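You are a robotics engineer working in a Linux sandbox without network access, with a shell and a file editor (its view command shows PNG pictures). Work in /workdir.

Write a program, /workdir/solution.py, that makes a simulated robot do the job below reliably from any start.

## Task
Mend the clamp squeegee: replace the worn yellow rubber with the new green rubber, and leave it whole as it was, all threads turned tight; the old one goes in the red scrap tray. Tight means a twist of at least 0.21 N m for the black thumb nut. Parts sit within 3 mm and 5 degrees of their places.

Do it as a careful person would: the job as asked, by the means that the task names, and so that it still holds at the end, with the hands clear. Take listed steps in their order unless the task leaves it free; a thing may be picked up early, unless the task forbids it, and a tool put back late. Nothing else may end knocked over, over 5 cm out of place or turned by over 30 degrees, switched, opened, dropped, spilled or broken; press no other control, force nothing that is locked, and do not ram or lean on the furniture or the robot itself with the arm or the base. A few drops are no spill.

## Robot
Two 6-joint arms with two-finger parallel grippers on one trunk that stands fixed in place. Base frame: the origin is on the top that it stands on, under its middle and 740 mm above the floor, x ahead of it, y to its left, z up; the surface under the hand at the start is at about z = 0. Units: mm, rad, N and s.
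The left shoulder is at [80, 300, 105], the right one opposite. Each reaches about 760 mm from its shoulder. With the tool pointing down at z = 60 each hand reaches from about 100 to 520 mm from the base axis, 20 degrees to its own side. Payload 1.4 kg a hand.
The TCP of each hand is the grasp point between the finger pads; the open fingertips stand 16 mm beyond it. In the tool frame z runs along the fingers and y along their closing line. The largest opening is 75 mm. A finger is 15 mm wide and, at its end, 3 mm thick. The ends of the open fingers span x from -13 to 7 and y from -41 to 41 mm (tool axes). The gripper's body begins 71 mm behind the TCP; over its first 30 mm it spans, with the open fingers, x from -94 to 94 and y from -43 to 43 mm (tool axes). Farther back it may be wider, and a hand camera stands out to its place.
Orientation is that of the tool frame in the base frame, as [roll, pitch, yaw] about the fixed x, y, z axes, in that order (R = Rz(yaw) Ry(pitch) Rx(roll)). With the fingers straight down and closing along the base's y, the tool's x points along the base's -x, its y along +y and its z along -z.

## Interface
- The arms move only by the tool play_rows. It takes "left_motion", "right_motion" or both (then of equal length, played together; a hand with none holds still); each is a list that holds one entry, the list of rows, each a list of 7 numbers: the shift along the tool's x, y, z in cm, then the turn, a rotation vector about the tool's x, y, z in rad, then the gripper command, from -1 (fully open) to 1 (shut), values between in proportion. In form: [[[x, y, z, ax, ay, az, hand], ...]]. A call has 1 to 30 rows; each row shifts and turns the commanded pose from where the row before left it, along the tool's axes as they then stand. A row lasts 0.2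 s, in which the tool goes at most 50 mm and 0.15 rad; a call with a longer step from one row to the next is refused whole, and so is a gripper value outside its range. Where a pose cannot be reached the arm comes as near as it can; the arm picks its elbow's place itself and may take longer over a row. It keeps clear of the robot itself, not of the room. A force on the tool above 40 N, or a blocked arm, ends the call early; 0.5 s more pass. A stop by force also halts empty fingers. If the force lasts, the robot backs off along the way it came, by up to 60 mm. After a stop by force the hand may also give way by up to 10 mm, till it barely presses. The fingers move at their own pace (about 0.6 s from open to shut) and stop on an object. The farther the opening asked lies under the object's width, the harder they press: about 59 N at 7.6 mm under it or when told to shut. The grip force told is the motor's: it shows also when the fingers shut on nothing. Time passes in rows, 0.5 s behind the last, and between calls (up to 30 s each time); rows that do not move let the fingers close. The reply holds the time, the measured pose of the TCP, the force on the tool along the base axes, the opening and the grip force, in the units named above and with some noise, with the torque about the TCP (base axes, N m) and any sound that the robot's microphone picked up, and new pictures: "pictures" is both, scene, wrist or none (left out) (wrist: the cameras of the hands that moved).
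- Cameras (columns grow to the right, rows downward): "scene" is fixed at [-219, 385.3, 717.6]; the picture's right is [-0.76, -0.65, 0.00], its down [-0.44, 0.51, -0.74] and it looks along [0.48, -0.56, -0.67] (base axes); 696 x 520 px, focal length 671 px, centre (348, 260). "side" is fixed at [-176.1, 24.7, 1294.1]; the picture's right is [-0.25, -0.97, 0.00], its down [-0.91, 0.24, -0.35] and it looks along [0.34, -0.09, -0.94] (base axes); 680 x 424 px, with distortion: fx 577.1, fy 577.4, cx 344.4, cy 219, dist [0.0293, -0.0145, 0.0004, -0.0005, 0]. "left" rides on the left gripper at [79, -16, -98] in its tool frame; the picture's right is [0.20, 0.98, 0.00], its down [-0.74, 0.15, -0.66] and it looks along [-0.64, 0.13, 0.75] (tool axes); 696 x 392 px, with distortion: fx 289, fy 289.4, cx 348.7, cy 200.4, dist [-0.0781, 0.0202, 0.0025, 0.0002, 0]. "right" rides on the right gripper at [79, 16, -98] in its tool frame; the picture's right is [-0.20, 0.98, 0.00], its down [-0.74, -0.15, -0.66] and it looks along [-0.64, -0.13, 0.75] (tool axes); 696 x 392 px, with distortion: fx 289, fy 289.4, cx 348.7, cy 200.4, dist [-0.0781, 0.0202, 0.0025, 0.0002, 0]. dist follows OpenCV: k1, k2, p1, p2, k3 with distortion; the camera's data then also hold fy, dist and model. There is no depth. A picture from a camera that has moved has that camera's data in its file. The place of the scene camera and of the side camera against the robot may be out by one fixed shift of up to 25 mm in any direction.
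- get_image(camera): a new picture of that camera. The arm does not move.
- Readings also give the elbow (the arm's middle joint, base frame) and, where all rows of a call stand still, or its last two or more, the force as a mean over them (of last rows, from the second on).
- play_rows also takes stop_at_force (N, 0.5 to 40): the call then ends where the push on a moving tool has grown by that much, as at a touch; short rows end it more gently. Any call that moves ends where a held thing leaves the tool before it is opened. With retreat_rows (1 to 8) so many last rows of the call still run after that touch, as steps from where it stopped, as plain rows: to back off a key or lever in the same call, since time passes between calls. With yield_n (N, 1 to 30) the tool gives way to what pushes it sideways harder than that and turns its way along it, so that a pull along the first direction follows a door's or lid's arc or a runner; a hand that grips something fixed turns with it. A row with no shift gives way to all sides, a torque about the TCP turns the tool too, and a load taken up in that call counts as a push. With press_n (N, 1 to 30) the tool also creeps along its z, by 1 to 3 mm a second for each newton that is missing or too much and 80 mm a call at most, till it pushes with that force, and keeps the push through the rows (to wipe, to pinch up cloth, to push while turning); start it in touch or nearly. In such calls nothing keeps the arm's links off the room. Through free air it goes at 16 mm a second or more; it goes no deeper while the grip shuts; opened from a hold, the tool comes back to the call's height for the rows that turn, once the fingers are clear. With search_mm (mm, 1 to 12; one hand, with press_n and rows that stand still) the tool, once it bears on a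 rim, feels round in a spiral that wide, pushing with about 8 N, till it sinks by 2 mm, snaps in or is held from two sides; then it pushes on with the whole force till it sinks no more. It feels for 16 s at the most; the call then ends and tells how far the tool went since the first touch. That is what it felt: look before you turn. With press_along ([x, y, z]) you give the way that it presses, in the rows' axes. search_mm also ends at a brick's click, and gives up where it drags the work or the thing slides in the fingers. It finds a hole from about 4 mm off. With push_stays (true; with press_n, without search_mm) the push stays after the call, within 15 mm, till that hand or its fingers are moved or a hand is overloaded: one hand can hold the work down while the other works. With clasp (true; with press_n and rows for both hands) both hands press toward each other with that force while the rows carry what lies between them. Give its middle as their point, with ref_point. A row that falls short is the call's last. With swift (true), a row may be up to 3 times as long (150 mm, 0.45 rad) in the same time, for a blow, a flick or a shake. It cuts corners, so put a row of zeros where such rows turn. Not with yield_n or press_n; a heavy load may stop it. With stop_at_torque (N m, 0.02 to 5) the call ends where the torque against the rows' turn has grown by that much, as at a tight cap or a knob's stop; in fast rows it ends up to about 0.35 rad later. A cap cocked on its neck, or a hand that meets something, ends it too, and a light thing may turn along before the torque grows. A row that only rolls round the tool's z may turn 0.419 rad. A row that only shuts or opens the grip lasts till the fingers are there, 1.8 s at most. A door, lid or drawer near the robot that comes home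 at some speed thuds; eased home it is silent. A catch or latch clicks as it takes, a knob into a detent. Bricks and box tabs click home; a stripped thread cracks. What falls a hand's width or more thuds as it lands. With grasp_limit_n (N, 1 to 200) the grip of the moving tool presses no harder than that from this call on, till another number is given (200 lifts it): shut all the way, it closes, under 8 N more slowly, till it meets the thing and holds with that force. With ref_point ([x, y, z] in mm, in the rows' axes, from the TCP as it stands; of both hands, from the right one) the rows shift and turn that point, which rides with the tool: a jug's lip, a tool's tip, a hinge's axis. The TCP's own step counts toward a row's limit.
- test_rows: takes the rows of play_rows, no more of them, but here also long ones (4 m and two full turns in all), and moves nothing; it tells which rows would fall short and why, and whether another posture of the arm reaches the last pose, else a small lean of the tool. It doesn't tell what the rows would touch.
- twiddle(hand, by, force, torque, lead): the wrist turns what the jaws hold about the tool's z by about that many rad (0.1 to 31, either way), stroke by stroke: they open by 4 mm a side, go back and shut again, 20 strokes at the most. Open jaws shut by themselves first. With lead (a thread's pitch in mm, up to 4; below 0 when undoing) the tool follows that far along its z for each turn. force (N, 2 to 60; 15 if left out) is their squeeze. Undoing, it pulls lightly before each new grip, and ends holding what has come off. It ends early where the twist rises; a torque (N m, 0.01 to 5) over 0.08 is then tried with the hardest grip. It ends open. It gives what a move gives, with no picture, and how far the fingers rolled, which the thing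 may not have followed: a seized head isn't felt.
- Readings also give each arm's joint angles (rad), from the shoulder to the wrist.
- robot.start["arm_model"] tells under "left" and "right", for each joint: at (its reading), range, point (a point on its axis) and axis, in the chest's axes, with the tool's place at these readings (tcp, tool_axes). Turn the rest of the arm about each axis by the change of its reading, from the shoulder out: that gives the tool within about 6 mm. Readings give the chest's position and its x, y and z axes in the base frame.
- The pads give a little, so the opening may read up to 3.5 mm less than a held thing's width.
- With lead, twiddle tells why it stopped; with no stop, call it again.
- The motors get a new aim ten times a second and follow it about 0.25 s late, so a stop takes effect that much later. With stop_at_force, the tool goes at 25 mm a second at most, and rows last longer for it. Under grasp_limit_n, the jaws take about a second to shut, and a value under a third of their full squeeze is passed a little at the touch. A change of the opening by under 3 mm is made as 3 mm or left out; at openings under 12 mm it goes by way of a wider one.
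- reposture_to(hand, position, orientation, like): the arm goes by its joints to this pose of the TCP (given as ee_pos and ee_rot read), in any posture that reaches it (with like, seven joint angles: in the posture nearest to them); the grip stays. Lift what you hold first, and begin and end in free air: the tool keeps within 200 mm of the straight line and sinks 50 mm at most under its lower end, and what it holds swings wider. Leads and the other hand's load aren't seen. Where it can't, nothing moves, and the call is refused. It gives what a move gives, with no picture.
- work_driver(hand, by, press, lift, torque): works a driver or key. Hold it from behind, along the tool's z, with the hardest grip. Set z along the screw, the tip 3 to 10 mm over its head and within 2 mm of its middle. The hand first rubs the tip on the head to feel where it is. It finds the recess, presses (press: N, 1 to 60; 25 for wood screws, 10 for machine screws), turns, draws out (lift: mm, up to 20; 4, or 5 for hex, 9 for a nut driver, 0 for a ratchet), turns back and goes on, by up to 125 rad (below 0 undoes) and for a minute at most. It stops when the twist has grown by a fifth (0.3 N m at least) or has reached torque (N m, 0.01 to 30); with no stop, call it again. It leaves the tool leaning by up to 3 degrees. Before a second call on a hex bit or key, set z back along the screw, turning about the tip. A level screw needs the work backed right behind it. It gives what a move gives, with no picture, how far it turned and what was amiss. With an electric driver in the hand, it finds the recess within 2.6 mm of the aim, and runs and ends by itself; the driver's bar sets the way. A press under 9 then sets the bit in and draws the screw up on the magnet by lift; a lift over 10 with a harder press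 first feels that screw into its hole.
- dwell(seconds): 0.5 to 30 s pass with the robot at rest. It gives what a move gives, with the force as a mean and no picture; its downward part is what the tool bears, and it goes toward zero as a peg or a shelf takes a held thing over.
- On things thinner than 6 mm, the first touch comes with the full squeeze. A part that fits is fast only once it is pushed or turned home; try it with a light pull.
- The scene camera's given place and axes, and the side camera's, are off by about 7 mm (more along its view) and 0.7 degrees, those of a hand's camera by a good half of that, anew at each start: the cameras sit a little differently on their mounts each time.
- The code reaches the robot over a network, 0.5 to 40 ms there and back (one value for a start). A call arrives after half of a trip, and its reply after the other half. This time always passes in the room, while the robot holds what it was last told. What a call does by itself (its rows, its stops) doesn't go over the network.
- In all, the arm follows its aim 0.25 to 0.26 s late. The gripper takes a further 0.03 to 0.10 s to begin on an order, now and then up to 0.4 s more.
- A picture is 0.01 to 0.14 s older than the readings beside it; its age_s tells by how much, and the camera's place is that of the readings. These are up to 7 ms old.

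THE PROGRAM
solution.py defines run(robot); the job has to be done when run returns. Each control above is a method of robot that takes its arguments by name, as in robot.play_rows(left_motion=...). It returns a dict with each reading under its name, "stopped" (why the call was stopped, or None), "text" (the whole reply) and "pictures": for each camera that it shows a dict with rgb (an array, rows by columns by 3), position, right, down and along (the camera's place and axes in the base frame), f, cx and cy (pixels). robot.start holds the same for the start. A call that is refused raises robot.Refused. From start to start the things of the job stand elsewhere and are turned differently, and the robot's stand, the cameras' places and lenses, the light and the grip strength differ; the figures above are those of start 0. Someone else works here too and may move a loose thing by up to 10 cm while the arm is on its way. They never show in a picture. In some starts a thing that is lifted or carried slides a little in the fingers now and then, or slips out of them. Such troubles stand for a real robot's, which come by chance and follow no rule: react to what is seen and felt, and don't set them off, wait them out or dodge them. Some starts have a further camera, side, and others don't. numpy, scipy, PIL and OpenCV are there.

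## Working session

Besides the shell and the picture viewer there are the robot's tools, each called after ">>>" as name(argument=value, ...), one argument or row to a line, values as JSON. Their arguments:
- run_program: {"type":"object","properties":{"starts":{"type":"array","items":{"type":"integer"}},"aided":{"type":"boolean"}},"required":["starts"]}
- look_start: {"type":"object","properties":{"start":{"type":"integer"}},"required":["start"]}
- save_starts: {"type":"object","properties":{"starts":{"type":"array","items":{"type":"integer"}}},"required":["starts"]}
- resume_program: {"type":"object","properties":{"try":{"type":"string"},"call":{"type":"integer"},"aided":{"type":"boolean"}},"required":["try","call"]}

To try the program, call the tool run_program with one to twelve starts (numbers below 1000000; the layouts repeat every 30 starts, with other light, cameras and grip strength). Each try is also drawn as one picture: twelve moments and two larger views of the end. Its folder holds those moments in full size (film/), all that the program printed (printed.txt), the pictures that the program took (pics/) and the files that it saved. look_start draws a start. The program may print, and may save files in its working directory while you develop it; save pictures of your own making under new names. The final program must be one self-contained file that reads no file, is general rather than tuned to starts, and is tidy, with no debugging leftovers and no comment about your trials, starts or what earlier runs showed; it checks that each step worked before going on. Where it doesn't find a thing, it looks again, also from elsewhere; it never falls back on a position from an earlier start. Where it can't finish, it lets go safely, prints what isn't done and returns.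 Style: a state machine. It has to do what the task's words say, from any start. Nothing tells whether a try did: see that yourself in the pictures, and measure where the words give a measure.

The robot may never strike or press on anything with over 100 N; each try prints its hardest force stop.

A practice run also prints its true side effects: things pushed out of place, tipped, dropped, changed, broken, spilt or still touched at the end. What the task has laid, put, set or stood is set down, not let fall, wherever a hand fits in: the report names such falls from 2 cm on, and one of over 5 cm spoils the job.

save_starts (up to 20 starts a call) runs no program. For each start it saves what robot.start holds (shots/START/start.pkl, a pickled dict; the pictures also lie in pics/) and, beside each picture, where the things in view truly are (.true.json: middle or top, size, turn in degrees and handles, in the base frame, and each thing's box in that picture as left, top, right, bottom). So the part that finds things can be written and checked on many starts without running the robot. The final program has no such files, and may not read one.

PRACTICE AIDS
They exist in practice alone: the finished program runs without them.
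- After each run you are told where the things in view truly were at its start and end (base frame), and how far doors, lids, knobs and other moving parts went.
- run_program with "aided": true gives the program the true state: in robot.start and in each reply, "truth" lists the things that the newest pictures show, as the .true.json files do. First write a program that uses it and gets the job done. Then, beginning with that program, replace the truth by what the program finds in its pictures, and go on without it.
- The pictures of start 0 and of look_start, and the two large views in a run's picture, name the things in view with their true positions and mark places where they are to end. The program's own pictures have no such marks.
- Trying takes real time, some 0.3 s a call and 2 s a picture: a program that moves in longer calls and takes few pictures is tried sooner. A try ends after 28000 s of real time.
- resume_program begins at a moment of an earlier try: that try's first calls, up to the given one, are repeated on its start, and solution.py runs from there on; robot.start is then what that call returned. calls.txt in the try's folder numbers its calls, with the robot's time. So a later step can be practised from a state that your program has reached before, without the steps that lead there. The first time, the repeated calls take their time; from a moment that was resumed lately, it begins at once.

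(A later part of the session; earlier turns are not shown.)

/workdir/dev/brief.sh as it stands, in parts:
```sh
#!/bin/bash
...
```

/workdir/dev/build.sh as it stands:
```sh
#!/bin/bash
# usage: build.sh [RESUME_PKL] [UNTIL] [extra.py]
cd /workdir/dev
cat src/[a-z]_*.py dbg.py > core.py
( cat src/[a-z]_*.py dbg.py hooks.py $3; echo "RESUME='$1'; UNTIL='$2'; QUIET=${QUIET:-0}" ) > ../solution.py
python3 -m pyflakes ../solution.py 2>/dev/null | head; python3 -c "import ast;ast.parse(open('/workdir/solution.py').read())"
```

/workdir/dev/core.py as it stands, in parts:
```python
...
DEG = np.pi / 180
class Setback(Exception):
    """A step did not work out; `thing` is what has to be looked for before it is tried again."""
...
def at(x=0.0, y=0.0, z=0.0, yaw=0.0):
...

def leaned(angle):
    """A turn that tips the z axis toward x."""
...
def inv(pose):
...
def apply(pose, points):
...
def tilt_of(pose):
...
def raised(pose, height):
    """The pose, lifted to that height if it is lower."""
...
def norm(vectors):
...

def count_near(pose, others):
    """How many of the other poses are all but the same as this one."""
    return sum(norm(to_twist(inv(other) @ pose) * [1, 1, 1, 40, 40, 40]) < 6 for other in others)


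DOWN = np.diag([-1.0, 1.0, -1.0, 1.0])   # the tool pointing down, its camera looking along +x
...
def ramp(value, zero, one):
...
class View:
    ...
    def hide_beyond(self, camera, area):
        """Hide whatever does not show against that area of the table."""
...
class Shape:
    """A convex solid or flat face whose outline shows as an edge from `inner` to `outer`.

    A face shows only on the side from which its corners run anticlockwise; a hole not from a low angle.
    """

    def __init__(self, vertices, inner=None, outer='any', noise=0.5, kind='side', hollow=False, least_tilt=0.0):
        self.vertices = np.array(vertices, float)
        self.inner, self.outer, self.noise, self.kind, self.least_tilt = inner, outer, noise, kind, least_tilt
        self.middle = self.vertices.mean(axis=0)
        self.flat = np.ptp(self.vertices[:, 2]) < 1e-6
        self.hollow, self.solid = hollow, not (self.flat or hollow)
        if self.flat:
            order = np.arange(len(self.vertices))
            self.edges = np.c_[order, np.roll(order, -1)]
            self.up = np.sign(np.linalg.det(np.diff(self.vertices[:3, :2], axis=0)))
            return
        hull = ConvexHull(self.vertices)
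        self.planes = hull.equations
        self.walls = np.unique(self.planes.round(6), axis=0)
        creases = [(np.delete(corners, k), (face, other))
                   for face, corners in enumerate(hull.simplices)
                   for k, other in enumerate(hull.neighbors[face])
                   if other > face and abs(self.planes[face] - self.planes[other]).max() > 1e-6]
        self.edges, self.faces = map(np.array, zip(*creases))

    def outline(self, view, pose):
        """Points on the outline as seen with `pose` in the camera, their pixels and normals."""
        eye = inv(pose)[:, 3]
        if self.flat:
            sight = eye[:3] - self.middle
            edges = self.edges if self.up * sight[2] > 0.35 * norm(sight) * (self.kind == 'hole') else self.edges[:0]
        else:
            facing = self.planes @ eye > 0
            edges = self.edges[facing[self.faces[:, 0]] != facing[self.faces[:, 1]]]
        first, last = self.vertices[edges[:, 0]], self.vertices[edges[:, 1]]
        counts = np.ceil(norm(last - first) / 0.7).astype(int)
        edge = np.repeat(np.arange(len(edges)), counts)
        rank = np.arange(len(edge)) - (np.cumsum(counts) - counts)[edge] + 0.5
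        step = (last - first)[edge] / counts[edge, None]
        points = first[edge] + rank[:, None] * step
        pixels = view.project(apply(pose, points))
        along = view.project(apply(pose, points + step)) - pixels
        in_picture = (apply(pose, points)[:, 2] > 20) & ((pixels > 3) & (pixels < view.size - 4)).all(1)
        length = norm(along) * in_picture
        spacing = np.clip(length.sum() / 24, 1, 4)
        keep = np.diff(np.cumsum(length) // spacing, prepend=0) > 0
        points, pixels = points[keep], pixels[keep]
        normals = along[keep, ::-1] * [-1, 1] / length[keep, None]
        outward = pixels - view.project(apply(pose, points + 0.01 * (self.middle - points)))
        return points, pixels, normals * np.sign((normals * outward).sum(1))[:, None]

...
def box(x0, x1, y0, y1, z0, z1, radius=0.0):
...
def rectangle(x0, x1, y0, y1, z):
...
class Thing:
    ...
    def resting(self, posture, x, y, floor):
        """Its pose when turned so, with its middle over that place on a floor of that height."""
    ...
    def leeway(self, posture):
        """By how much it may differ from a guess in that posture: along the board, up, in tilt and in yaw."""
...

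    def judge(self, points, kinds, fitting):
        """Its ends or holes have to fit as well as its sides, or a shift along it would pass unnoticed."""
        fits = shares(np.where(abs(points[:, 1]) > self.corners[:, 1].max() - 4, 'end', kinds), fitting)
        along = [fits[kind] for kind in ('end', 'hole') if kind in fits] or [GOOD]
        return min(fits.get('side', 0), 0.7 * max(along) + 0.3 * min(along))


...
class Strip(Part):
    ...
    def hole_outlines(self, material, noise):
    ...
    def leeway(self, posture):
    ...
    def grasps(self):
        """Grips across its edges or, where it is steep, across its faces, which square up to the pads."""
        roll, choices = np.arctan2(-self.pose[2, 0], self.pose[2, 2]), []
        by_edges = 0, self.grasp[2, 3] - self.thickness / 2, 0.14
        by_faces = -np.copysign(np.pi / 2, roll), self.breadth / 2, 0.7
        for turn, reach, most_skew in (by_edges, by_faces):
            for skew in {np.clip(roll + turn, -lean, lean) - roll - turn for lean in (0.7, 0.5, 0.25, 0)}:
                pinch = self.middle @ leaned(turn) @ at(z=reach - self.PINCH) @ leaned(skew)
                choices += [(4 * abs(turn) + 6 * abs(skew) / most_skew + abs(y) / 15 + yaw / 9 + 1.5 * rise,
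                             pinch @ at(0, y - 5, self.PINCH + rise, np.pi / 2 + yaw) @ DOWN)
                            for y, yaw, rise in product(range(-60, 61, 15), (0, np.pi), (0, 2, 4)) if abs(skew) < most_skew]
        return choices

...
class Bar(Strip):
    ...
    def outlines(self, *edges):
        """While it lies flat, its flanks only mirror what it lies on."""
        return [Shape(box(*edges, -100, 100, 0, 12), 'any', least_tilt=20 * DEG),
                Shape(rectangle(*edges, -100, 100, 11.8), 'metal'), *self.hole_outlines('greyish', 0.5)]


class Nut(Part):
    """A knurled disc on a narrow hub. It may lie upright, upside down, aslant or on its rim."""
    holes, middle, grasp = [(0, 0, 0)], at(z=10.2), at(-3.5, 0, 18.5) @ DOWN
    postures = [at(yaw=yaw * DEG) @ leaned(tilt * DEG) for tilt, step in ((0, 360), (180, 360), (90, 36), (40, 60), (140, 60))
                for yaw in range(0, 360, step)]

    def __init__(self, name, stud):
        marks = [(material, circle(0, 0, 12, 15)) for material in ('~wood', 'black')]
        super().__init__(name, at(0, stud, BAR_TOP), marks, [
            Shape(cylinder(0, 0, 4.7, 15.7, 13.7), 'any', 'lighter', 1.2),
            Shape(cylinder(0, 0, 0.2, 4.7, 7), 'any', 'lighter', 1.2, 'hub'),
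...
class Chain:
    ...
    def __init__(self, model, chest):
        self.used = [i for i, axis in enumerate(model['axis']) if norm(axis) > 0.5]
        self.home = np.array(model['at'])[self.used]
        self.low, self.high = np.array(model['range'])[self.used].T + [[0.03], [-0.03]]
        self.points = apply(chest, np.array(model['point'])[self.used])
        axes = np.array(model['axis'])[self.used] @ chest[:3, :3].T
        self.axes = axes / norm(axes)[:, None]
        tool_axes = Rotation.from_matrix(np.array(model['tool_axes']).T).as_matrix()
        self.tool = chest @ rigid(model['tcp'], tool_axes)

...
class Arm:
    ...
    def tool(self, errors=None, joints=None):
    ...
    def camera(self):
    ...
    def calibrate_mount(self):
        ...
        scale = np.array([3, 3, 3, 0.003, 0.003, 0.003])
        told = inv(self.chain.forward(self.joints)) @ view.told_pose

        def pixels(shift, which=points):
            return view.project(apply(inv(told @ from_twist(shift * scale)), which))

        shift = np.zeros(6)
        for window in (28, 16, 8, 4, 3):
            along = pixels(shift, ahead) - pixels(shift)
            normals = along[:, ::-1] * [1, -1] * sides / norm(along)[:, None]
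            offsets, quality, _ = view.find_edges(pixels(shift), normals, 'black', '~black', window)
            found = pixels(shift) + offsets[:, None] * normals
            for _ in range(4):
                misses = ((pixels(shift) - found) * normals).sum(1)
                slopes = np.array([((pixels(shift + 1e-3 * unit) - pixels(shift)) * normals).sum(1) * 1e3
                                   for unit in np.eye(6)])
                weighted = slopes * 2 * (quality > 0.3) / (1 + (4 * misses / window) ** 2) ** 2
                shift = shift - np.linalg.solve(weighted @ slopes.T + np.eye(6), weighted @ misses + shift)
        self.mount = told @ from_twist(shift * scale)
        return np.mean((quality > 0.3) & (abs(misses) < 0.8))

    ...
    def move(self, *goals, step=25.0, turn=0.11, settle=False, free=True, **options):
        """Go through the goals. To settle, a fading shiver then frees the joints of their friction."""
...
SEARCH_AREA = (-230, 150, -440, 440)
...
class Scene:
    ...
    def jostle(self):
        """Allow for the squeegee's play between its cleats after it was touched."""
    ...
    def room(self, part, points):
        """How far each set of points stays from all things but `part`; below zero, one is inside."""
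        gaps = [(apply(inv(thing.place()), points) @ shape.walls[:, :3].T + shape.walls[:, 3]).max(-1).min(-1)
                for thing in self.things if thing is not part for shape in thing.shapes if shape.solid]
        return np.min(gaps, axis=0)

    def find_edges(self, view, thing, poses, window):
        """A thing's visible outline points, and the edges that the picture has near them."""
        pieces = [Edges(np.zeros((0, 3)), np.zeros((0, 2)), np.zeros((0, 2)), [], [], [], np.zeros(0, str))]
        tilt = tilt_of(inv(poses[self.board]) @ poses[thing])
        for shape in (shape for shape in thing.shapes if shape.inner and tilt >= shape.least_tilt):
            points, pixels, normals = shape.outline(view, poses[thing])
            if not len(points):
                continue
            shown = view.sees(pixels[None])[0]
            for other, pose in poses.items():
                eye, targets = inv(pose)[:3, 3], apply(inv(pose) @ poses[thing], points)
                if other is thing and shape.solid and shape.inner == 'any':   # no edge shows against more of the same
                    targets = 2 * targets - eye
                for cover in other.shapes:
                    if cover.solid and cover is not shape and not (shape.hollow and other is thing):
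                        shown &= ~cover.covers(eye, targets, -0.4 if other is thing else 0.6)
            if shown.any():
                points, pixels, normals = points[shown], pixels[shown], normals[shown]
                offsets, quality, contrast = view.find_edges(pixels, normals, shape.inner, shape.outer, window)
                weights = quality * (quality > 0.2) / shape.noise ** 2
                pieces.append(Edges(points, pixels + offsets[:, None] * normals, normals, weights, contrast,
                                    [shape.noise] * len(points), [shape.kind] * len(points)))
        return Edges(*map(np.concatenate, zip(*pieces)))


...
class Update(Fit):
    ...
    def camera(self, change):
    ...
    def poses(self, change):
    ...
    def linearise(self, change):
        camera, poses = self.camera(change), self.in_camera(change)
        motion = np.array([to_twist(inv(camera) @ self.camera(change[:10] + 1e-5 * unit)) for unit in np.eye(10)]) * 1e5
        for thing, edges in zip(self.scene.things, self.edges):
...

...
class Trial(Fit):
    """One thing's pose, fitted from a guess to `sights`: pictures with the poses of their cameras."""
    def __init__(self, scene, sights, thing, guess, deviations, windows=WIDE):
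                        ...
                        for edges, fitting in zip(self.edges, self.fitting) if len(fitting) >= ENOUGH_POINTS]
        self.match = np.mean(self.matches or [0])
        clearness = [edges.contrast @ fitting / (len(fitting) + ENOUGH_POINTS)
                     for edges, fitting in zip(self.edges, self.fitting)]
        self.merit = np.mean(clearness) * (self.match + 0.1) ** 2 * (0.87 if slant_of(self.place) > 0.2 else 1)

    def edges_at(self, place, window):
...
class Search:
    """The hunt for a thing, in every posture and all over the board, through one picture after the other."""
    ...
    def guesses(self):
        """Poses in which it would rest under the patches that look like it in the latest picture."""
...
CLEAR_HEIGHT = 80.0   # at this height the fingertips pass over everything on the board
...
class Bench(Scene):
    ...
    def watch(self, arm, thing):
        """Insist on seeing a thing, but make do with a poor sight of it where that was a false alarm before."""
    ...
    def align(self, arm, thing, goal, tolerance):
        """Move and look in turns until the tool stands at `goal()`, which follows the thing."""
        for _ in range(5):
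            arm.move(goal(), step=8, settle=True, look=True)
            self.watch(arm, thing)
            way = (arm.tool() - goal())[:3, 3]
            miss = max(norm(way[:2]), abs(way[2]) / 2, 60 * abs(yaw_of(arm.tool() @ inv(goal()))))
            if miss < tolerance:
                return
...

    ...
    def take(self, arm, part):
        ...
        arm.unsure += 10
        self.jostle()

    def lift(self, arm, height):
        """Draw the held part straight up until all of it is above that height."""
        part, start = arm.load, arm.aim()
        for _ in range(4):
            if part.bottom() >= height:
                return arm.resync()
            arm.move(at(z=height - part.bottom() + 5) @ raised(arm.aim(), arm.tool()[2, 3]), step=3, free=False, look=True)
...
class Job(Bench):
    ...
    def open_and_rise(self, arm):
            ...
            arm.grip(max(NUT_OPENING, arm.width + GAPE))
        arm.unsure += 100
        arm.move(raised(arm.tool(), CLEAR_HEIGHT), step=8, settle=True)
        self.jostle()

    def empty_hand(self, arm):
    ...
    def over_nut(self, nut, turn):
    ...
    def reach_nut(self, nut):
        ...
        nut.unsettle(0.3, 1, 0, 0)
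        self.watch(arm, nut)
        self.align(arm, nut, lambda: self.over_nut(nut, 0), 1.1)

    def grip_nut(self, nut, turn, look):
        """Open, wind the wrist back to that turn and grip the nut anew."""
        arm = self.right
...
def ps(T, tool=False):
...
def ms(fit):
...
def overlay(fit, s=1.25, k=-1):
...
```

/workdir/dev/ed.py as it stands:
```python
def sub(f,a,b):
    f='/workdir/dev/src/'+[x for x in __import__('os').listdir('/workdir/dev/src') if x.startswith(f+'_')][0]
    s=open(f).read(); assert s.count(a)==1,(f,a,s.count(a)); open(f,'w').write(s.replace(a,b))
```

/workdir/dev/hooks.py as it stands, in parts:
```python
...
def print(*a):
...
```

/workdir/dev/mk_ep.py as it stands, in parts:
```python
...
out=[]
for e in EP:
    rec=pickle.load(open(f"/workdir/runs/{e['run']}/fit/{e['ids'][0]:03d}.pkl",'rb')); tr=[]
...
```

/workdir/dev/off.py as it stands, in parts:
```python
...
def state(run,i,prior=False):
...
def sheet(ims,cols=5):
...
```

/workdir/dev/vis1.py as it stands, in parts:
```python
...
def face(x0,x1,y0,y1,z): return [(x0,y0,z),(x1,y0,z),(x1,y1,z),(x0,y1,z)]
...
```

```bash
cd /workdir/dev; export OMP_NUM_THREADS=1 OPENBLAS_NUM_THREADS=1; cat > e1.py <<'E'
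from ed import sub
sub('b','''    A face shows only on the side from which its corners run anticlockwise; a hole not from a low angle.
    """

    def __init__(self, vertices, inner=None, outer='any', noise=0.5, kind='side', hollow=False, least_tilt=0.0):
        self.vertices = np.array(vertices, float)
        self.inner, self.outer, self.noise, self.kind, self.least_tilt = inner, outer, noise, kind, least_tilt
        self.middle = self.vertices.mean(axis=0)
        self.flat = np.ptp(self.vertices[:, 2]) < 1e-6
''','''    A face shows only on the side from which its corners run anticlockwise; a hole not from a low angle.
    """

    def __init__(self, vertices, inner=None, outer='any', noise=0.5, kind='side', hollow=False):
        self.vertices = np.array(vertices, float)
        self.inner, self.outer, self.noise, self.kind = inner, outer, noise, kind
        self.middle = self.vertices.mean(axis=0)
        self.flat = np.linalg.matrix_rank(self.vertices - self.middle, 1e-6) < 3
''')
sub('b','''            self.up = np.sign(np.linalg.det(np.diff(self.vertices[:3, :2], axis=0)))
''','''            self.normal = unit(np.cross(*np.diff(self.vertices[:3], axis=0)))
''')
sub('b','''            sight = eye[:3] - self.middle
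            edges = self.edges if self.up * sight[2] > 0.35 * norm(sight) * (self.kind == 'hole') else self.edges[:0]
''','''            facing = self.normal @ unit(eye[:3] - self.middle) > 0.35 * (self.kind == 'hole')
            edges = self.edges if facing else self.edges[:0]
''')
sub('a','''def count_near(''','''def unit(vectors):
    return vectors / norm(vectors)[..., None]


def count_near(''')
sub('d','''        self.axes = axes / norm(axes)[:, None]
''','''        self.axes = unit(axes)
''')
sub('d','''            along = pixels(shift, ahead) - pixels(shift)
            normals = along[:, ::-1] * [1, -1] * sides / norm(along)[:, None]
''','''            normals = unit(pixels(shift, ahead) - pixels(shift))[:, ::-1] * [1, -1] * sides
''')
sub('d','''                slopes = np.array([((pixels(shift + 1e-3 * unit) - pixels(shift)) * normals).sum(1) * 1e3
                                   for unit in np.eye(6)])''','''                slopes = np.array([((pixels(shift + nudge) - pixels(shift)) * normals).sum(1) * 1e3
                                   for nudge in 1e-3 * np.eye(6)])''')
sub('e','''self.camera(change[:10] + 1e-5 * unit)) for unit in np.eye(10)]) * 1e5''','''self.camera(change[:10] + nudge)) for nudge in 1e-5 * np.eye(10)]) * 1e5''')
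sub('e','''        tilt = tilt_of(inv(poses[self.board]) @ poses[thing])
        for shape in (shape for shape in thing.shapes if shape.inner and tilt >= shape.least_tilt):
''','''        for shape in thing.showing(inv(poses[thing])[:3, 3], (inv(poses[thing]) @ poses[self.board])[:3, 2]):
''')
sub('c','''    def judge(self, points, kinds, fitting):
        """Its ends or holes''','''    def distance(self, points):
        """How far each set of points stays from it; below zero, one is inside it or beneath it."""
        place = self.place()
        solids = [shape.walls[shape.walls[:, :3] @ place[2, :3] > -0.9] for shape in self.shapes if shape.solid]
        return np.min([(apply(inv(place), points) @ walls[:, :3].T + walls[:, 3]).max(-1).min(-1) for walls in solids], 0)

    def showing(self, eye, up):
        """The shapes whose outlines may show, given the eye and the way up in its own axes."""
        return [shape for shape in self.shapes if shape.inner]

    def judge(self, points, kinds, fitting):
        """Its ends or holes''')
sub('e','''        """How far each set of points stays from all things but `part`; below zero, one is inside."""
        gaps = [(apply(inv(thing.place()), points) @ shape.walls[:, :3].T + shape.walls[:, 3]).max(-1).min(-1)
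                for thing in self.things if thing is not part for shape in thing.shapes if shape.solid]
        return np.min(gaps, axis=0)
''','''        return np.min([thing.distance(points) for thing in self.things if thing is not part], axis=0)
''')
sub('c','''        """While it lies flat, its flanks only mirror what it lies on."""
        return [Shape(box(*edges, -100, 100, 0, 12), 'any', least_tilt=20 * DEG),
                Shape(rectangle(*edges, -100, 100, 11.8), 'metal'), *self.hole_outlines('greyish', 0.5)]
''','''        flanks = [apply(self.middle @ leaned(side * np.pi / 2), rectangle(-6, 6, -100, 100, 13.8)) for side in (-1, 1)]
        faces = [Shape(face, 'metal') for face in (rectangle(*edges, -100, 100, 11.8), *flanks)]
        return [Shape(box(*edges, -100, 100, 0, 12), 'any'), *faces, *self.hole_outlines('greyish', 0.5)]

    def showing(self, eye, up):
        """A face does not show while it mirrors the board, nor the whole body while that lies flat."""
        body, *faces = self.shapes
        bright = [face for face in faces if (2 * (face.normal @ eye) * face.normal - eye) @ up > 0]
        return bright + [body] * int(up[2] < np.cos(20 * DEG))
''')
sub('e','''        self.match = np.mean(self.matches or [0])
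''','''        self.match = np.mean(self.matches or [0])
        if isinstance(thing, Part):   # it cannot be sunk into the handle, however well it fits there
            body = np.vstack(np.linspace(thing.corners, thing.corners * [1, -1, 1], 5))
            self.match *= ramp(scene.handle.distance(apply(self.place, body)), -9, -3.5)
''')
sub('c','''        by_edges = 0, self.grasp[2, 3] - self.thickness / 2, 0.14
''','''        by_edges = 0, self.grasp[2, 3] - self.thickness / 2, 0.78 * self.thickness / self.breadth
''')
sub('c','at(-3.5, 0, 18.5) @ DOWN','at(-3.5, 0, 19.5) @ DOWN')
sub('f','''            arm.move(goal(), step=8, settle=True, look=True)
            self.watch(arm, thing)
''','''            arm.move(goal(), step=8, settle=True, look=True)
            if (arm.tool() - goal())[2, 3] > 5 and arm.force[2] > 3:
                raise Setback('is hemmed in', thing)
            self.watch(arm, thing)
''')
sub('g','''            self.watch(arm, nut)
            if norm((self.over_nut(nut, turn) - arm.tool())[:3, 3]) > 2.2:
                self.align(arm, nut, lambda: self.over_nut(nut, turn), 1.1)
''','''            self.watch(arm, nut)
        off = (arm.tool() - self.over_nut(nut, turn))[:3, 3]
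        if (norm(off) if look else -off[2]) > 2.2:   # any lower, and the fingers might grip the bar
            self.align(arm, nut, lambda: self.over_nut(nut, turn), 1.1)
''')
sub('g','''        arm.unsure += 100
        arm.move(raised(arm.tool(), CLEAR_HEIGHT), step=8, settle=True)
        self.jostle()
''','''        self.jostle()
        for _ in range(3):
            arm.unsure += 100
            arm.move(raised(arm.tool(), CLEAR_HEIGHT), step=8, settle=True)
            if arm.tool()[2, 3] > CLEAR_HEIGHT - 6:
                return
        raise Setback(f'the {arm.side} hand does not come free')
''')
E
python3 e1.py; ./build.sh; python3 mk_ep.py | tail -50 | cut -c1-200
```

```text
Traceback (most recent call last):
  File "/workdir/dev/mk_ep.py", line 26, in <module>
    c=[[float(x) for x in re.findall(r'-?[\d.]+',x)] for x in re.findall(NAME[e['thing']]+r'\(([^)]*)\)',T)]
                                                                         ~~~~^^^^^^^^^^^^
KeyError: 'H'
```

```bash
cd /workdir/dev; export OMP_NUM_THREADS=1 OPENBLAS_NUM_THREADS=1; sed -i "s/^for e in EP:/for e in [e for e in EP if e['thing']!='H' and not (e['run']=='024_start68' and e['ids'][0]>150)]:/" mk_ep.py; python3 mk_ep.py | grep -o '[0-9]* 0[0-9_a-z]* bar[^|]*' | tr '\n' '|' | sed 's/\.0//g;s/_start//g'; time python3 t_ep.py bar
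```

```text
8 02041 bar 1 92 [-21, -151, 15, -82, 0] |13 02319 bar 2 31 [-38, -38, 32, -30, 179]|17 02319 bar 2 111 [-19, -158, 15, -85, 180]|20 02332 bar 2 37 [-25, -14, 31, -1, 7] |24 02332 bar 2 106 [-20, -164, 15, 269, 0] |30 02334 bar 2 74 [-21, -11, 31, 2, 7] |34 02334 bar 2 174 [-26, -122, 32, -61, 10] |41 02335 bar 2 52 [-12, -135, 19, -79, 7]|43 02335 bar 2 108 [-21, -10, 31, 0, 11]|48 02336 bar 2 34 [-10, -34, 32, -26, 0] |52 02336 bar 2 115 [-25, -122, 32, -61, 10] |54 02337 bar 2 41 [-16, -120, 33, -67, 10] |57 02337 bar 2 104 [-30, -112, 31, -54, 9]|60 02338 bar 2 45 [-1, -8, 52, -5, 0] |63 02338 bar 2 112 [-42, -72, 27, -26, 12]|66 02339 bar 2 36 [-12, -112, 33, -61, 11] |70 02339 bar 2 115 [-48, -59, 25, -16, 14] |72 02343 bar 2 38 [-2, -1, 32, 0, 0] |75 02343 bar 2 111 [-24, -12, 31, 1, 7]|78 02344 bar 2 66 [-2, -90, 36, -53, 12] |81 02344 bar 3 192 [-37, -72, 29, -27, 11]|82 02344 bar 1 210 [0, 1, 34, 0, 3] |83 02344 bar 2 219 [0, 1, 33, 0, 5]|88 02345 bar 2 117 [-23, -146, 15, -79, 0] |92 02347 bar 2 52 [-16, -141, 19, -77, 6] |95 02347 bar 3 109 [-27, -102, 38, -49, 37]|96 02347 bar 6 125 [-27, -102, 37, -49, 36] |97 02347 bar 4 137 [-27, -102, 37, -49, 36]|98 02347 bar 20 146 [-27, -102, 37, -49, 36] |99 02347 bar 10 184 [-27, -102, 37, -49, 36]|101 02460 bar 3 45 [-13, -115, 33, -63, 11]|104 02460 bar 3 116 [-29, -107, 31, -53, 9] |108 02461 bar 4 46 [-36, -36, 30, -31, 174] |115 02462 bar 2 37 [-12, -90, 34, -53, 10]|118 02462 bar 2 104 [-27, -124, 32, -63, 10] |124 02463 bar 2 105 [-21, -150, 15, -77, 0] |125 02463 bar 2 113 [-34, -92, 40, -38, 15]|127 02464 bar 2 32 [-22, -47, 40, -32, 94]|128 02464 bar 2 43 [-35, -44, 30, -21, 174] |129 02464 bar 2 94 [-24, -133, 32, -70, 170]|132 02465 bar 2 52 [-15, -119, 33, -68, 10] |136 02465 bar 6 119 [-51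, -19, 23, -1, 90] |137 02465 bar 7 142 [-51, -19, 23, -1, 90]|138 02465 bar 3 159 [-51, -19, 23, -1, 90] |139 02465 bar 6 176 [-51, -19, 23, -1, 90]|140 02465 bar 5 189 [-50, -18, 23, -1, 90] |141 02466 bar 2 30 [-12, -92, 34, -53, 11]|148 02468 bar 2 42 [-13, -96, 33, -53, 10] |153 02468 bar 7 119 [-55, -26, 23, -1, 90]|154 02468 bar 5 129 [-55, -26, 23, -1, 90] |155 02468 bar 5 142 [-55, -26, 23, -1, 90]|156 02469 bar 2 29 [-11, -92, 34, -54, 11] |158 02469 bar 2 86 [-25, -15, 31, 0, 9] |159 02470 bar 2 34 [-13, -117, 33, -65, 11]|162 02470 bar 6 101 [-44, -29, 24, 0, 52] |163 02470 bar 2 137 [-46, -29, 23, 0, 40]|166 02471 bar 2 41 [-11, -74, 47, -42, 19] |170 02471 bar 2 121 [-25, -14, 31, 0, 11] |171 02471 bar 2 129 [-30, 3, 30, 1, 12]|
Still running in the background as job /tmp/bash_jobs.1000/a52fa604202c (pid 8214).
```

```bash
tail -c +2900 /tmp/bash_jobs.1000/a52fa604202c/stdout | sed 's/.*|\([0-9]* bar \)/\1/' ; cat /tmp/bash_jobs.1000/a52fa604202c/stderr
```

```text
136 bar 0.52 79 -48° | 0.54 85 -69° | 0.43 76 -9° | 0.43 85 -68° | 0.48 81 -65° | 0.50 79 -63°
137 bar 0.56 99 -53° | 0.46 79 -44° | 0.43 80 -47° | 0.38 84 -5° | 0.40 87 -68° | 0.35 79 -3°
138 bar 0.61 81 -86° | 0.40 80 -84° | 0.36 78 -7°
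139 bar 0.52 82 -87° | 0.48 80 -51° | 0.33 104 -36° | 0.34 75 -2° | 0.30 75 -2° | 0.36 74 -0°
140 bar 0.58 81 -87° | 0.41 103 -34° | 0.38 74 -9° | 0.43 73 -7° | 0.36 78 -2°
153 bar 0.52 80 -75° | 0.49 96 -36° | 0.38 96 -37° | 0.34 86 -30° | 0.87 2 -9° | 0.86 0 -1°
154 bar 0.38 88 -60° | 0.39 87 -2° | 0.40 82 -41° | 0.33 86 -44° | 0.40 117 -34°
155 bar 0.77 89 -84° | 0.48 103 -52° | 0.38 81 -10° | 0.36 76 -3° | 0.32 77 -3°
159 bar 1.00 133 73° | 0.98 1 -0°
16 of 59 time 6.4

real	10m41.571s
user	21m9.011s
sys	0m1.975s
```

```bash
grep -o '[0-9]* bar [01]\.[0-9][0-9] .*' /tmp/bash_jobs.1000/a52fa604202c/stdout | head -8; cd /workdir/dev; export OMP_NUM_THREADS=1 OPENBLAS_NUM_THREADS=1; cat > t_u.py <<'E'
from off import *
ims=[]
for run,i,T in [('024_start65',i,(-51,-19)) for i in (119,121,122)]+[('024_start68',i,(-55,-26)) for i in (119,121,123)]:
    J,A,v=state(run,i); t=J.bar; S=Search(J,t); v.hide_beyond(A.camera(),SEARCH_AREA); S.sights.append((v,A.camera()))
    G=list(S.guesses()); print(run,i,[ps(g) for g in G[::7]])
    b=Trial(J,S.sights,t,t.resting(at(yaw=-1*DEG)@leaned(89*DEG),*T,9),t.leeway(0)); print('   true',ms(b),ps(b.place)); ims.append(overlay(b,1))
sheet(ims,2)
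E
python3 t_u.py
```

```text
52 bar 0.92 2 12° | 0.98 1 3°
66 bar 0.91 137 73° | 0.98 2 0°
81 bar 0.95 8 -5° | 0.89 1 1° | 0.91 1 0°
92 bar 0.90 5 -2° | 0.96 1 -1°
96 bar 0.60 20 46° | 0.91 2 1° | 0.92 1 1° | 0.93 1 0° | 0.94 1 0° | 0.94 1 0°
98 bar 0.57 113 2° | 0.55 60 20° | 0.36 38 24° | 0.41 42 0° | 0.36 41 0° | 0.37 41 0°
127 bar 0.62 61 -27° | 0.45 69 -63°
136 bar 0.52 79 -48° | 0.54 85 -69° | 0.43 76 -9° | 0.43 85 -68° | 0.48 81 -65° | 0.50 79 -63°
024_start65 119 ['(34.0 1.0 17.0 | 0.0 0.0 -0.5)', '(34.0 -20.0 17.0 | 0.0 0.0 -0.5)', '(34.0 -41.0 17.0 | 0.0 0.0 -0.5)', '(34.0 22.0 17.0 | 0.0 0.0 -0.5)', '(16.0 10.0 26.0 | 0.0 0.0 -0.5)', '(13.0 -8.0 26.0 | 0.0 0.0 -0.5)', '(13.0 -29.0 43.0 | 0.0 0.0 -0.5)', '(16.0 -47.0 26.0 | 0.0 0.0 -0.5)', '(16.0 -53.0 26.0 | 0.0 0.0 -0.5)']
   true bar:0.88 [0.88] m6.22 (-57.2 -19.2 23.0 | -1.4 89.4 -2.0)
024_start65 121 ['(34.0 -2.0 17.0 | 0.0 0.0 -0.5)', '(31.0 16.0 17.0 | 0.0 0.0 -0.5)', '(31.0 -20.0 17.0 | 0.0 0.0 -0.5)', '(34.0 34.0 17.0 | 0.0 0.0 -0.5)', '(34.0 22.0 17.0 | 0.0 0.0 2.5)', '(37.0 -38.0 17.0 | 0.0 0.0 2.5)', '(16.0 -8.0 26.0 | 0.0 0.0 -0.5)', '(13.0 10.0 26.0 | 0.0 0.0 -0.5)', '(16.0 28.0 26.0 | 0.0 0.0 -0.5)', '(13.0 -26.0 26.0 | 0.0 0.0 -0.5)', '(16.0 34.0 26.0 | 0.0 0.0 -0.5)']
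   true bar:0.94 [0.94] m5.70 (-58.6 -20.0 24.8 | 1.4 89.3 0.3)
024_start65 122 ['(31.0 -2.0 17.0 | 0.0 0.0 -0.5)', '(34.0 16.0 17.0 | 0.0 0.0 -0.5)', '(34.0 -20.0 17.0 | 0.0 0.0 -0.5)', '(31.0 34.0 17.0 | 0.0 0.0 -0.5)', '(10.0 13.0 26.0 | 0.0 0.0 -0.5)', '(10.0 -20.0 43.0 | 0.0 0.0 -0.5)', '(10.0 34.0 43.0 | 0.0 0.0 2.5)', '(13.0 -38.0 26.0 | 0.0 0.0 2.5)']
   true bar:0.87 [0.87] m5.89 (-58.2 -18.9 23.4 | -1.6 89.0 -2.3)
024_start68 119 ['(34.0 1.0 17.0 | 0.0 0.0 2.8)', '(34.0 -20.0 17.0 | 0.0 0.0 2.8)', '(34.0 -41.0 17.0 | 0.0 0.0 2.8)', '(31.0 19.0 17.0 | 0.0 0.0 2.8)', '(37.0 16.0 17.0 | 0.0 0.0 -0.2)', '(13.0 10.0 26.0 | 0.0 0.0 2.8)', '(13.0 -11.0 26.0 | 0.0 0.0 2.8)', '(16.0 -29.0 26.0 | 0.0 0.0 2.8)', '(16.0 -50.0 26.0 | 0.0 0.0 2.8)']
   true bar:0.91 [0.91] m6.42 (-60.2 -25.4 23.1 | -3.3 88.4 -3.9)
024_start68 121 ['(31.0 4.0 17.0 | 0.0 0.0 2.8)', '(34.0 -14.0 17.0 | 0.0 0.0 2.8)', '(31.0 25.0 17.0 | 0.0 0.0 2.8)', '(31.0 -32.0 17.0 | 0.0 0.0 2.8)', '(34.0 -2.0 17.0 | 0.0 0.0 -0.2)', '(34.0 19.0 17.0 | 0.0 0.0 -0.2)', '(34.0 -23.0 17.0 | 0.0 0.0 -0.2)', '(34.0 40.0 17.0 | 0.0 0.0 -0.2)', '(16.0 -11.0 26.0 | 0.0 0.0 2.8)', '(13.0 22.0 26.0 | 0.0 0.0 2.8)', '(16.0 -32.0 26.0 | 0.0 0.0 2.8)', '(16.0 40.0 26.0 | 0.0 0.0 2.8)', '(16.0 10.0 26.0 | 0.0 0.0 2.8)', '(13.0 28.0 26.0 | 0.0 0.0 2.8)']
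   true bar:0.96 [0.96] m5.53 (-59.6 -26.9 23.5 | 1.1 81.6 -0.5)
024_start68 123 ['(31.0 -8.0 17.0 | 0.0 0.0 -1.3)', '(34.0 19.0 17.0 | 0.0 0.0 -1.3)', '(34.0 -26.0 17.0 | 0.0 0.0 -1.3)', '(31.0 37.0 17.0 | 0.0 0.0 -1.3)', '(34.0 -14.0 17.0 | 0.0 0.0 -1.3)', '(34.0 -35.0 17.0 | 0.0 0.0 -1.3)', '(37.0 40.0 17.0 | 0.0 0.0 -1.3)', '(4.0 -2.0 26.0 | 0.0 0.0 -1.3)', '(4.0 -23.0 43.0 | 0.0 0.0 -1.3)', '(4.0 22.0 43.0 | 0.0 0.0 -1.3)', '(7.0 -41.0 43.0 | 0.0 0.0 -1.3)']
   true bar:0.90 [0.9] m5.61 (-61.2 -25.3 24.0 | -2.8 88.4 -3.9)
```

View /workdir/tmp/m.png

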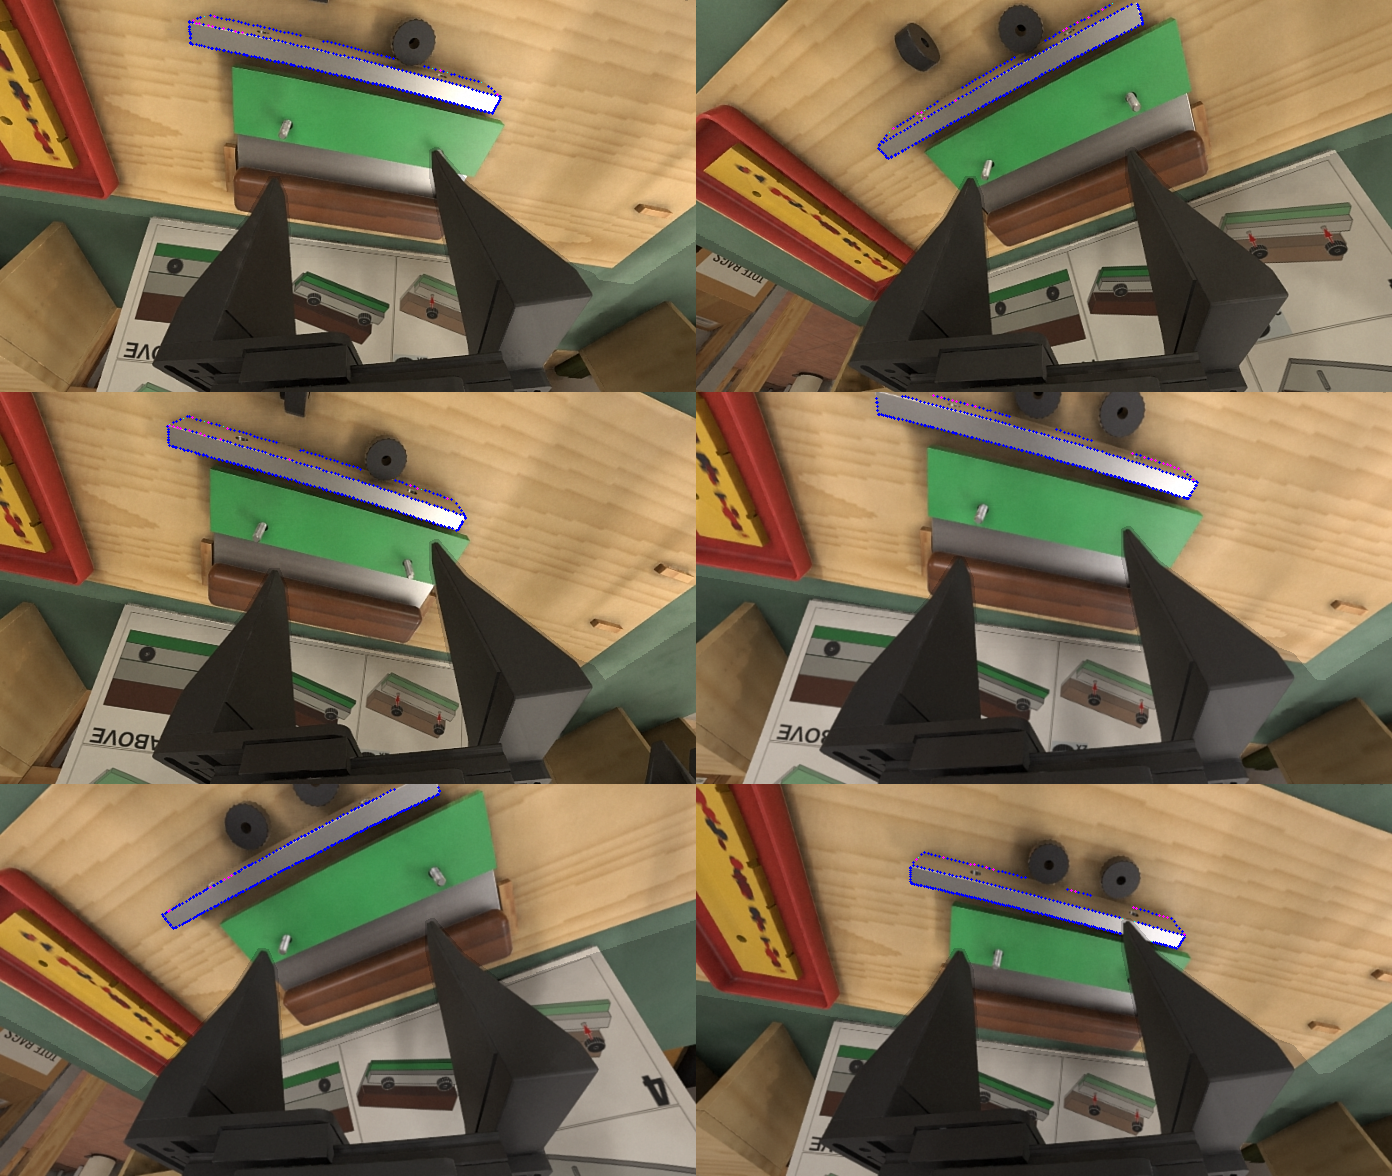

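```bash
cd /workdir/dev; export OMP_NUM_THREADS=1 OPENBLAS_NUM_THREADS=1; cat > e1.py <<'E'
from ed import sub
sub('c',"""        self.marks.append(('greyish', self.marks[0][1]))
""","""        self.marks += [('greyish', rectangle(-14, 14, -100, 100, 12)), ('metal', rectangle(-6, 6, -100, 100, 28))]
""")
E
python3 e1.py; ./build.sh; time python3 t_ep.py 95 96 98 127 136 138 153 154 162
```

```text
96 bar 0.60 20 46° | 0.91 2 1° | 0.92 1 1° | 0.93 1 0° | 0.94 1 0° | 0.94 1 0°
98 bar 0.57 113 2° | 0.32 105 29° | 0.49 7 24° | 0.85 1 0° | 0.88 1 0° | 0.89 1 0°
136 bar 0.88 0 -1° | 0.74 4 -14° | 0.80 3 -15° | 0.76 1 -2° | 0.92 2 -1° | 0.82 3 -1°
138 bar 0.93 1 -0° | 0.76 1 -6° | 0.85 2 -13°
153 bar 0.94 1 -1° | 0.73 3 -1° | 0.78 3 -12° | 0.86 0 -1° | 0.87 2 -9° | 0.70 9 -24°
154 bar 1.00 3 -13° | 0.85 2 -10° | 0.84 1 -7° | 0.82 1 -7° | 0.82 1 -7°
6 of 9 time 11.3
real	4m32.565s
user	8m18.567s
sys	0m0.705s
```

```bash
cd /workdir/dev; ls ../runs/024_start65/cp_26* ../runs/024_start68/cp_26* ../runs/024_start70/cp_23* ../runs/024_start64/cp_15*; ./build.sh /workdir/runs/024_start65/cp_268_FIT_BAR.pkl TIGHTEN_LEFT_NUT
```

```text
../runs/024_start64/cp_151_REMOVE_BAR.pkl
../runs/024_start64/cp_159_RECOVER.pkl
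../runs/024_start65/cp_266_RECOVER.pkl
../runs/024_start65/cp_268_FIT_BAR.pkl
../runs/024_start68/cp_263_RECOVER.pkl
../runs/024_start68/cp_265_FIT_BAR.pkl
../runs/024_start70/cp_235_RECOVER.pkl
../runs/024_start70/cp_237_FIT_BAR.pkl
```

>>> resume_program(
  try="024_start65",
  call=268,
  aided=true,
)

```text
start 65: the program ran to its end; ended at 973 s after 69 calls; force stops 1, the hardest at 42 N; side effects: none; picture: runs/025_start65/film.png
truly, at the start (base frame, mm): new green rubber middle [277.0, 157.0, 22.0], turned 3.0 degrees; clamp bar middle [312.0, -167.0, 32.0], turned -87.0 degrees; black thumb nut middle [310.0, -107.0, 46.0], turned -87.0 degrees; black thumb nut middle [315.0, -227.0, 46.0], turned -87.0 degrees; worn yellow rubber middle [302.0, -167.0, 21.0], turned -87.0 degrees; red scrap tray top [305.0, -437.0, 13.0], turned 3.0 degrees; squeegee handle middle [350.0, -165.0, 28.0], turned -87.0 degrees; red scrap tray middle [305.0, -437.0, 20.0], turned 3.0 degrees; squeegee board middle [292.0, -168.0, 9.0], turned -87.0 degrees; squeegee leaflet middle [554.0, -144.0, 133.0], turned -87.0 degrees
truly, at the end (base frame, mm): new green rubber middle [303.0, -166.0, 22.0], turned -87.0 degrees; clamp bar middle [312.0, -165.0, 32.0], turned -88.0 degrees; black thumb nut middle [309.0, -106.0, 51.0], turned -171.0 degrees; black thumb nut middle [315.0, -226.0, 51.0], turned -32.0 degrees; worn yellow rubber middle [306.0, -437.0, 18.0], turned -177.0 degrees; red scrap tray top [305.0, -437.0, 13.0], turned 3.0 degrees; squeegee board middle [293.0, -168.0, 9.0], turned -87.0 degrees; squeegee handle middle [349.0, -165.0, 28.0], turned -87.0 degrees; squeegee leaflet middle [554.0, -144.0, 133.0], turned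 -87.0 degrees; red scrap tray middle [305.0, -437.0, 20.0], turned 3.0 degrees
```

```bash
cd /workdir/dev; ./brief.sh 025_start65 269 325 'clam' 'bar|n0' | cut -c1-220;  ./build.sh /workdir/runs/024_start70/cp_237_FIT_BAR.pkl START_RIGHT_NUT
```

```text
c269 r find/travel (-22 -16 124 | 0 0 23) w74.9 #0 H:0.25! bar:0.00! n0:0.00! T(-51 -19 23 y-1 t90) |  try lead bar:0.93 [0.93] m6.86 (-45.2 -19.6 23.3 | -1.3 -90.5 -0.3)
c270 r find/travel (-45 -19 125 | 0 -0 65) w74.9 #1 bar:0.06! n0:0.00! |  try lead bar:0.93 [0.85 1.  ] m7.27 (-54.8 -17.8 24.1 | -3.6 77.3 -3.7) |  #2 try bar:0.93 [0.85 1.  ] m7.27 (-54.8 -17.8 24.1 | -3.6 77.3 -3.7)
c271 r find/travel (-74 -59 125 | 0 0 18) w74.9 #3 bar:0.60 n0:0.00! |  try lead n0:0.87 [0.87] m3.01 (-93.8 -59.2 22.7 | 0.0 90.0 94.0)
c272 r find/travel (-93 -59 125 | -0 -0 60) w74.9 #4 bar:0.62 n0:0.00! |  try lead n0:0.81 [0.92 0.7 ] m2.77 (-94.6 -58.9 22.9 | 0.0 90.0 91.3) |  #5 try n0:0.81 [0.92 0.7 ] m2.77 (-94.6 -58.9 22.9 | 0.0 90.0 91.3)
c273 r pick/travel (-57 -23 80 | -12 0 89) w27.4 #6 bar:0.81 n0:0.44
c274 r pick/align (-56 -24 58 | -12 0 88) w27.4 #7 bar:0.50 n0:0.44 |  #8 try bar:0.61 [0.61] m2.73 (-54.6 -18.4 22.3 | -0.6 77.4 -1.5)
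c275 r pick/align (-52 -24 36 | -12 0 88) w27.4 #9 bar:0.50 n0:0.94
c276 r fetch/pick (-54 -23 38 | -11 0 89) w11.8 #10 bar:0.70 n0:0.92 load(-57 -17 23 | -0 78 -1) T(-51 -17 24 y-1 t102)
c277 r carry/lift (-53 -22 60 | -12 0 88) w11.8 #11 bar:0.70 n0:0.11 load(-55 -17 43 | 0 73 -0) T(-50 -17 45 y-1 t102)
c278 r park/carry (-24 -162 78 | -34 0 -0) w11.4 #12 B:0.15! bar:0.70 load(-17 -166 62 | 1 51 -89) T(-19 -168 65 y-91 t123)
c279 r park/set_down (-24 -165 42 | -34 0 -0) w11.4
c280 r park/set_down (-24 -165 36 | -34 0 -0) w11.4 #13 bar:0.95 load(-19 -172 18 | 1 51 -88) T(-21 -174 24 y-91 t124)
c281 r set_down/release (-25 -167 33 | -34 1 -0) w27.7
c282 r set_down/release (-24 -146 64 | -34 0 -0) w27.4
c283 r release/travel (-24 -146 83 | -0 0 -0) w27.4 #14 bar:0.97 T(-22 -163 15 y-90 t180)
c284 r pick/travel (-24 -165 82 | -0 -0 0) w42.6 #15 bar:1.00
c285 r pick/align (-26 -164 48 | 0 0 -0) w42.6 #16 bar:0.99
c286 r pick/align (-24 -165 25 | -0 0 0) w42.6 #17 bar:0.97
c287 r pick_to_fit/pick (-24 -165 26 | 0 -0 0) w27.4 #18 bar:0.91 load(-20 -165 9 | -0 -0 -90)
c288 r carry/lift (-24 -165 31 | 0 0 0) w27.4 #19 bar:0.90 load(-20 -165 15 | -0 -0 -90) T(-21 -163 20 y-90 t180)
c289 r thread_strip/carry (-46 -36 50 | 0 -0 90) w27.4 #20 bar:0.95 n0:1.00 load(-46 -33 34 | 0 0 -0) T(-46 -33 39 y-1 t179) #21 bar:0.97 n0:1.00 load(-46 -33 34 | 0 0 -0)
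c290 r thread_strip/carry (0 -5 70 | 0 0 89) w27.4 #22 bar:0.96 n0:0.00 load(0 -0 53 | -0 0 -0) T(1 1 58 y-1 t179)
c291 r thread_strip/align (0 -4 66 | 0 0 90) w27.4 #23 bar:0.93 n0:0.00 load(-0 0 50 | -0 0 0) T(0 2 55 y0 t180)
c292 r fit_strip/thread_strip (0 -3 56 | 0 0 89) w27.4 #24 bar:0.93 n0:0.00 load(0 0 40 | -0 0 -0) T(1 2 45 y-1 t180)
c293 r fit_strip (0 -3 43 | 0 0 89) w27.4 #25 bar:0.93 n0:0.00 load(0 0 26 | -0 0 -0) T(0 2 32 y-1 t180)
c294 r fit_strip/release (1 -3 42 | -0 0 89) w43.3
c295 r release/travel (0 -4 83 | -0 -0 89) w43.3 #26 bar:0.85 n0:0.00
===== START_RIGHT_NUT call 295
c296 r pick/travel (-95 -36 79 | 0 33 91) w43.3 #27 bar:0.77 n0:1.00
c297 r pick/align (-95 -35 53 | -0 32 91) w43.3 #28 bar:0.99 n0:0.96
c298 r pick/align (-95 -46 34 | -0 32 91) w43.3 #29 bar:0.97 n0:0.88
c299 r fetch/pick (-94 -47 33 | -0 32 91) w26.2 #30 bar:0.98 n0:0.77 load(-95 -59 24 | 0 89 91)
c300 r carry/lift (-94 -46 40 | -0 31 91) w26.2 #31 bar:0.98 n0:0.79 load(-93 -57 30 | -0 89 91)
c301 r park/carry (-71 -55 67 | 0 -47 86) w26.2 #32 bar:0.96 n0:0.90 load(-71 -46 54 | 0 10 87)
c302 r park/set_down (-69 -55 32 | 0 -47 86) w26.2
c303 r park/set_down (-69 -54 24 | 0 -47 86) w26.2 #33 n0:0.79 load(-69 -47 11 | 0 10 86)
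c304 r set_down/release (-67 -53 24 | 0 -48 86) w42.2
c305 r release/travel (-68 -54 80 | -0 -0 86) w42.2 #34 bar:0.85 n0:1.00
c306 r pick/travel (-71 -47 80 | -0 -0 18) w42.2 #35 bar:0.98 n0:1.00
c307 r pick/align (-74 -49 51 | -0 -0 18) w42.2 #36 bar:0.97 n0:1.00
c308 r pick/align (-72 -47 28 | 0 0 18) w42.2 #37 bar:0.70 n0:1.00
c309 r pick_to_fit/pick (-72 -47 28 | 0 0 18) w26.2 #38 bar:0.70 n0:1.00 load(-69 -46 8 | 0 0 86)
c310 r carry/lift (-71 -47 36 | 0 -0 18) w26.2 #39 bar:0.75 n0:1.00 load(-68 -46 16 | 0 0 86)
c311 r start_nut/carry (-4 -59 73 | 0 -0 13) w26.2 #40 bar:0.90 n0:1.00 load(-0 -58 54 | 0 -0 80)
c312 r start_nut (2 -63 72 | 0 -0 107) w26.2
c313 r start_nut/align (1 -62 70 | 0 -0 107) w26.2 #41 bar:0.95 n0:1.00 load(-0 -60 50 | 0 -0 174)
c314 r start_nut/align (-0 -63 69 | 0 -0 107) w26.2 #42 bar:0.97 n0:1.00 load(-2 -58 49 | 0 -0 175)
c315 r start_nut/align (0 -63 69 | 0 -0 107) w26.2 #43 bar:1.00 n0:1.00 load(-0 -59 49 | 0 0 175)
c316 r start_nut (0 -63 63 | 0 -0 107) w26.2
c317 r start_nut/turn_nut (-1 -57 63 | 0 -1 -81) w26.2 #44 bar:0.99 n0:1.00 load(-0 -60 43 | -0 0 -14)
c318 r start_nut/comes_off (-1 -56 64 | -0 -1 -81) w26.2
c319 r start_nut/comes_off (-0 -57 63 | -0 -1 -81) w26.2
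c320 r start_nut/release (-0 -57 62 | -0 -1 -81) w42.2
c321 r release/travel (-0 -55 81 | 0 -0 -81) w42.2 #45 bar:0.99 n0:1.00
===== START_LEFT_NUT call 321
c322 r pick/travel (-74 12 79 | 0 0 38) w42.2 #46 bar:0.94 n0:0.90
c323 r pick/align (-75 11 49 | -0 0 39) w42.2 #47 bar:0.88 n0:0.94
c324 r pick/align (-74 12 28 | 0 -0 38) w42.2 #48 bar:0.86 n0:0.98
c325 r pick_to_fit/pick (-74 12 28 | -0 -0 39) w26.6
```

>>> resume_program(
  try="024_start70",
  call=237,
  aided=true,
)

```text
start 70: the program ran to its end; ended at 724 s after 29 calls; force stops 0; side effects: none; picture: runs/026_start70/film.png
truly, at the start (base frame, mm): new green rubber middle [260.0, 222.0, 22.0], turned 5.0 degrees; clamp bar middle [305.0, -100.0, 32.0], turned -85.0 degrees; black thumb nut middle [301.0, -40.0, 46.0], turned -85.0 degrees; black thumb nut middle [310.0, -160.0, 46.0], turned -85.0 degrees; worn yellow rubber middle [295.0, -101.0, 21.0], turned -85.0 degrees; red scrap tray top [307.0, -371.0, 13.0], turned 5.0 degrees; red scrap tray middle [307.0, -371.0, 20.0], turned 5.0 degrees; squeegee handle middle [343.0, -97.0, 28.0], turned -85.0 degrees; squeegee board middle [285.0, -102.0, 9.0], turned -85.0 degrees; squeegee leaflet middle [556.0, -84.0, 133.0], turned -88.0 degrees
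truly, at the end (base frame, mm): new green rubber middle [296.0, -103.0, 22.0], turned -85.0 degrees; clamp bar middle [306.0, -101.0, 32.0], turned -85.0 degrees; black thumb nut middle [215.0, -93.0, 17.0], turned -23.0 degrees; black thumb nut middle [204.0, -156.0, 17.0], turned -67.0 degrees; worn yellow rubber middle [307.0, -373.0, 18.0], turned -176.0 degrees; red scrap tray top [307.0, -371.0, 13.0], turned 5.0 degrees; squeegee board middle [286.0, -102.0, 9.0], turned -85.0 degrees; squeegee handle middle [343.0, -98.0, 28.0], turned -85.0 degrees; squeegee leaflet middle [556.0, -84.0, 133.0], turned -88.0 degrees; red scrap tray middle [307.0, -371.0, 20.0], turned 5.0 degrees
```

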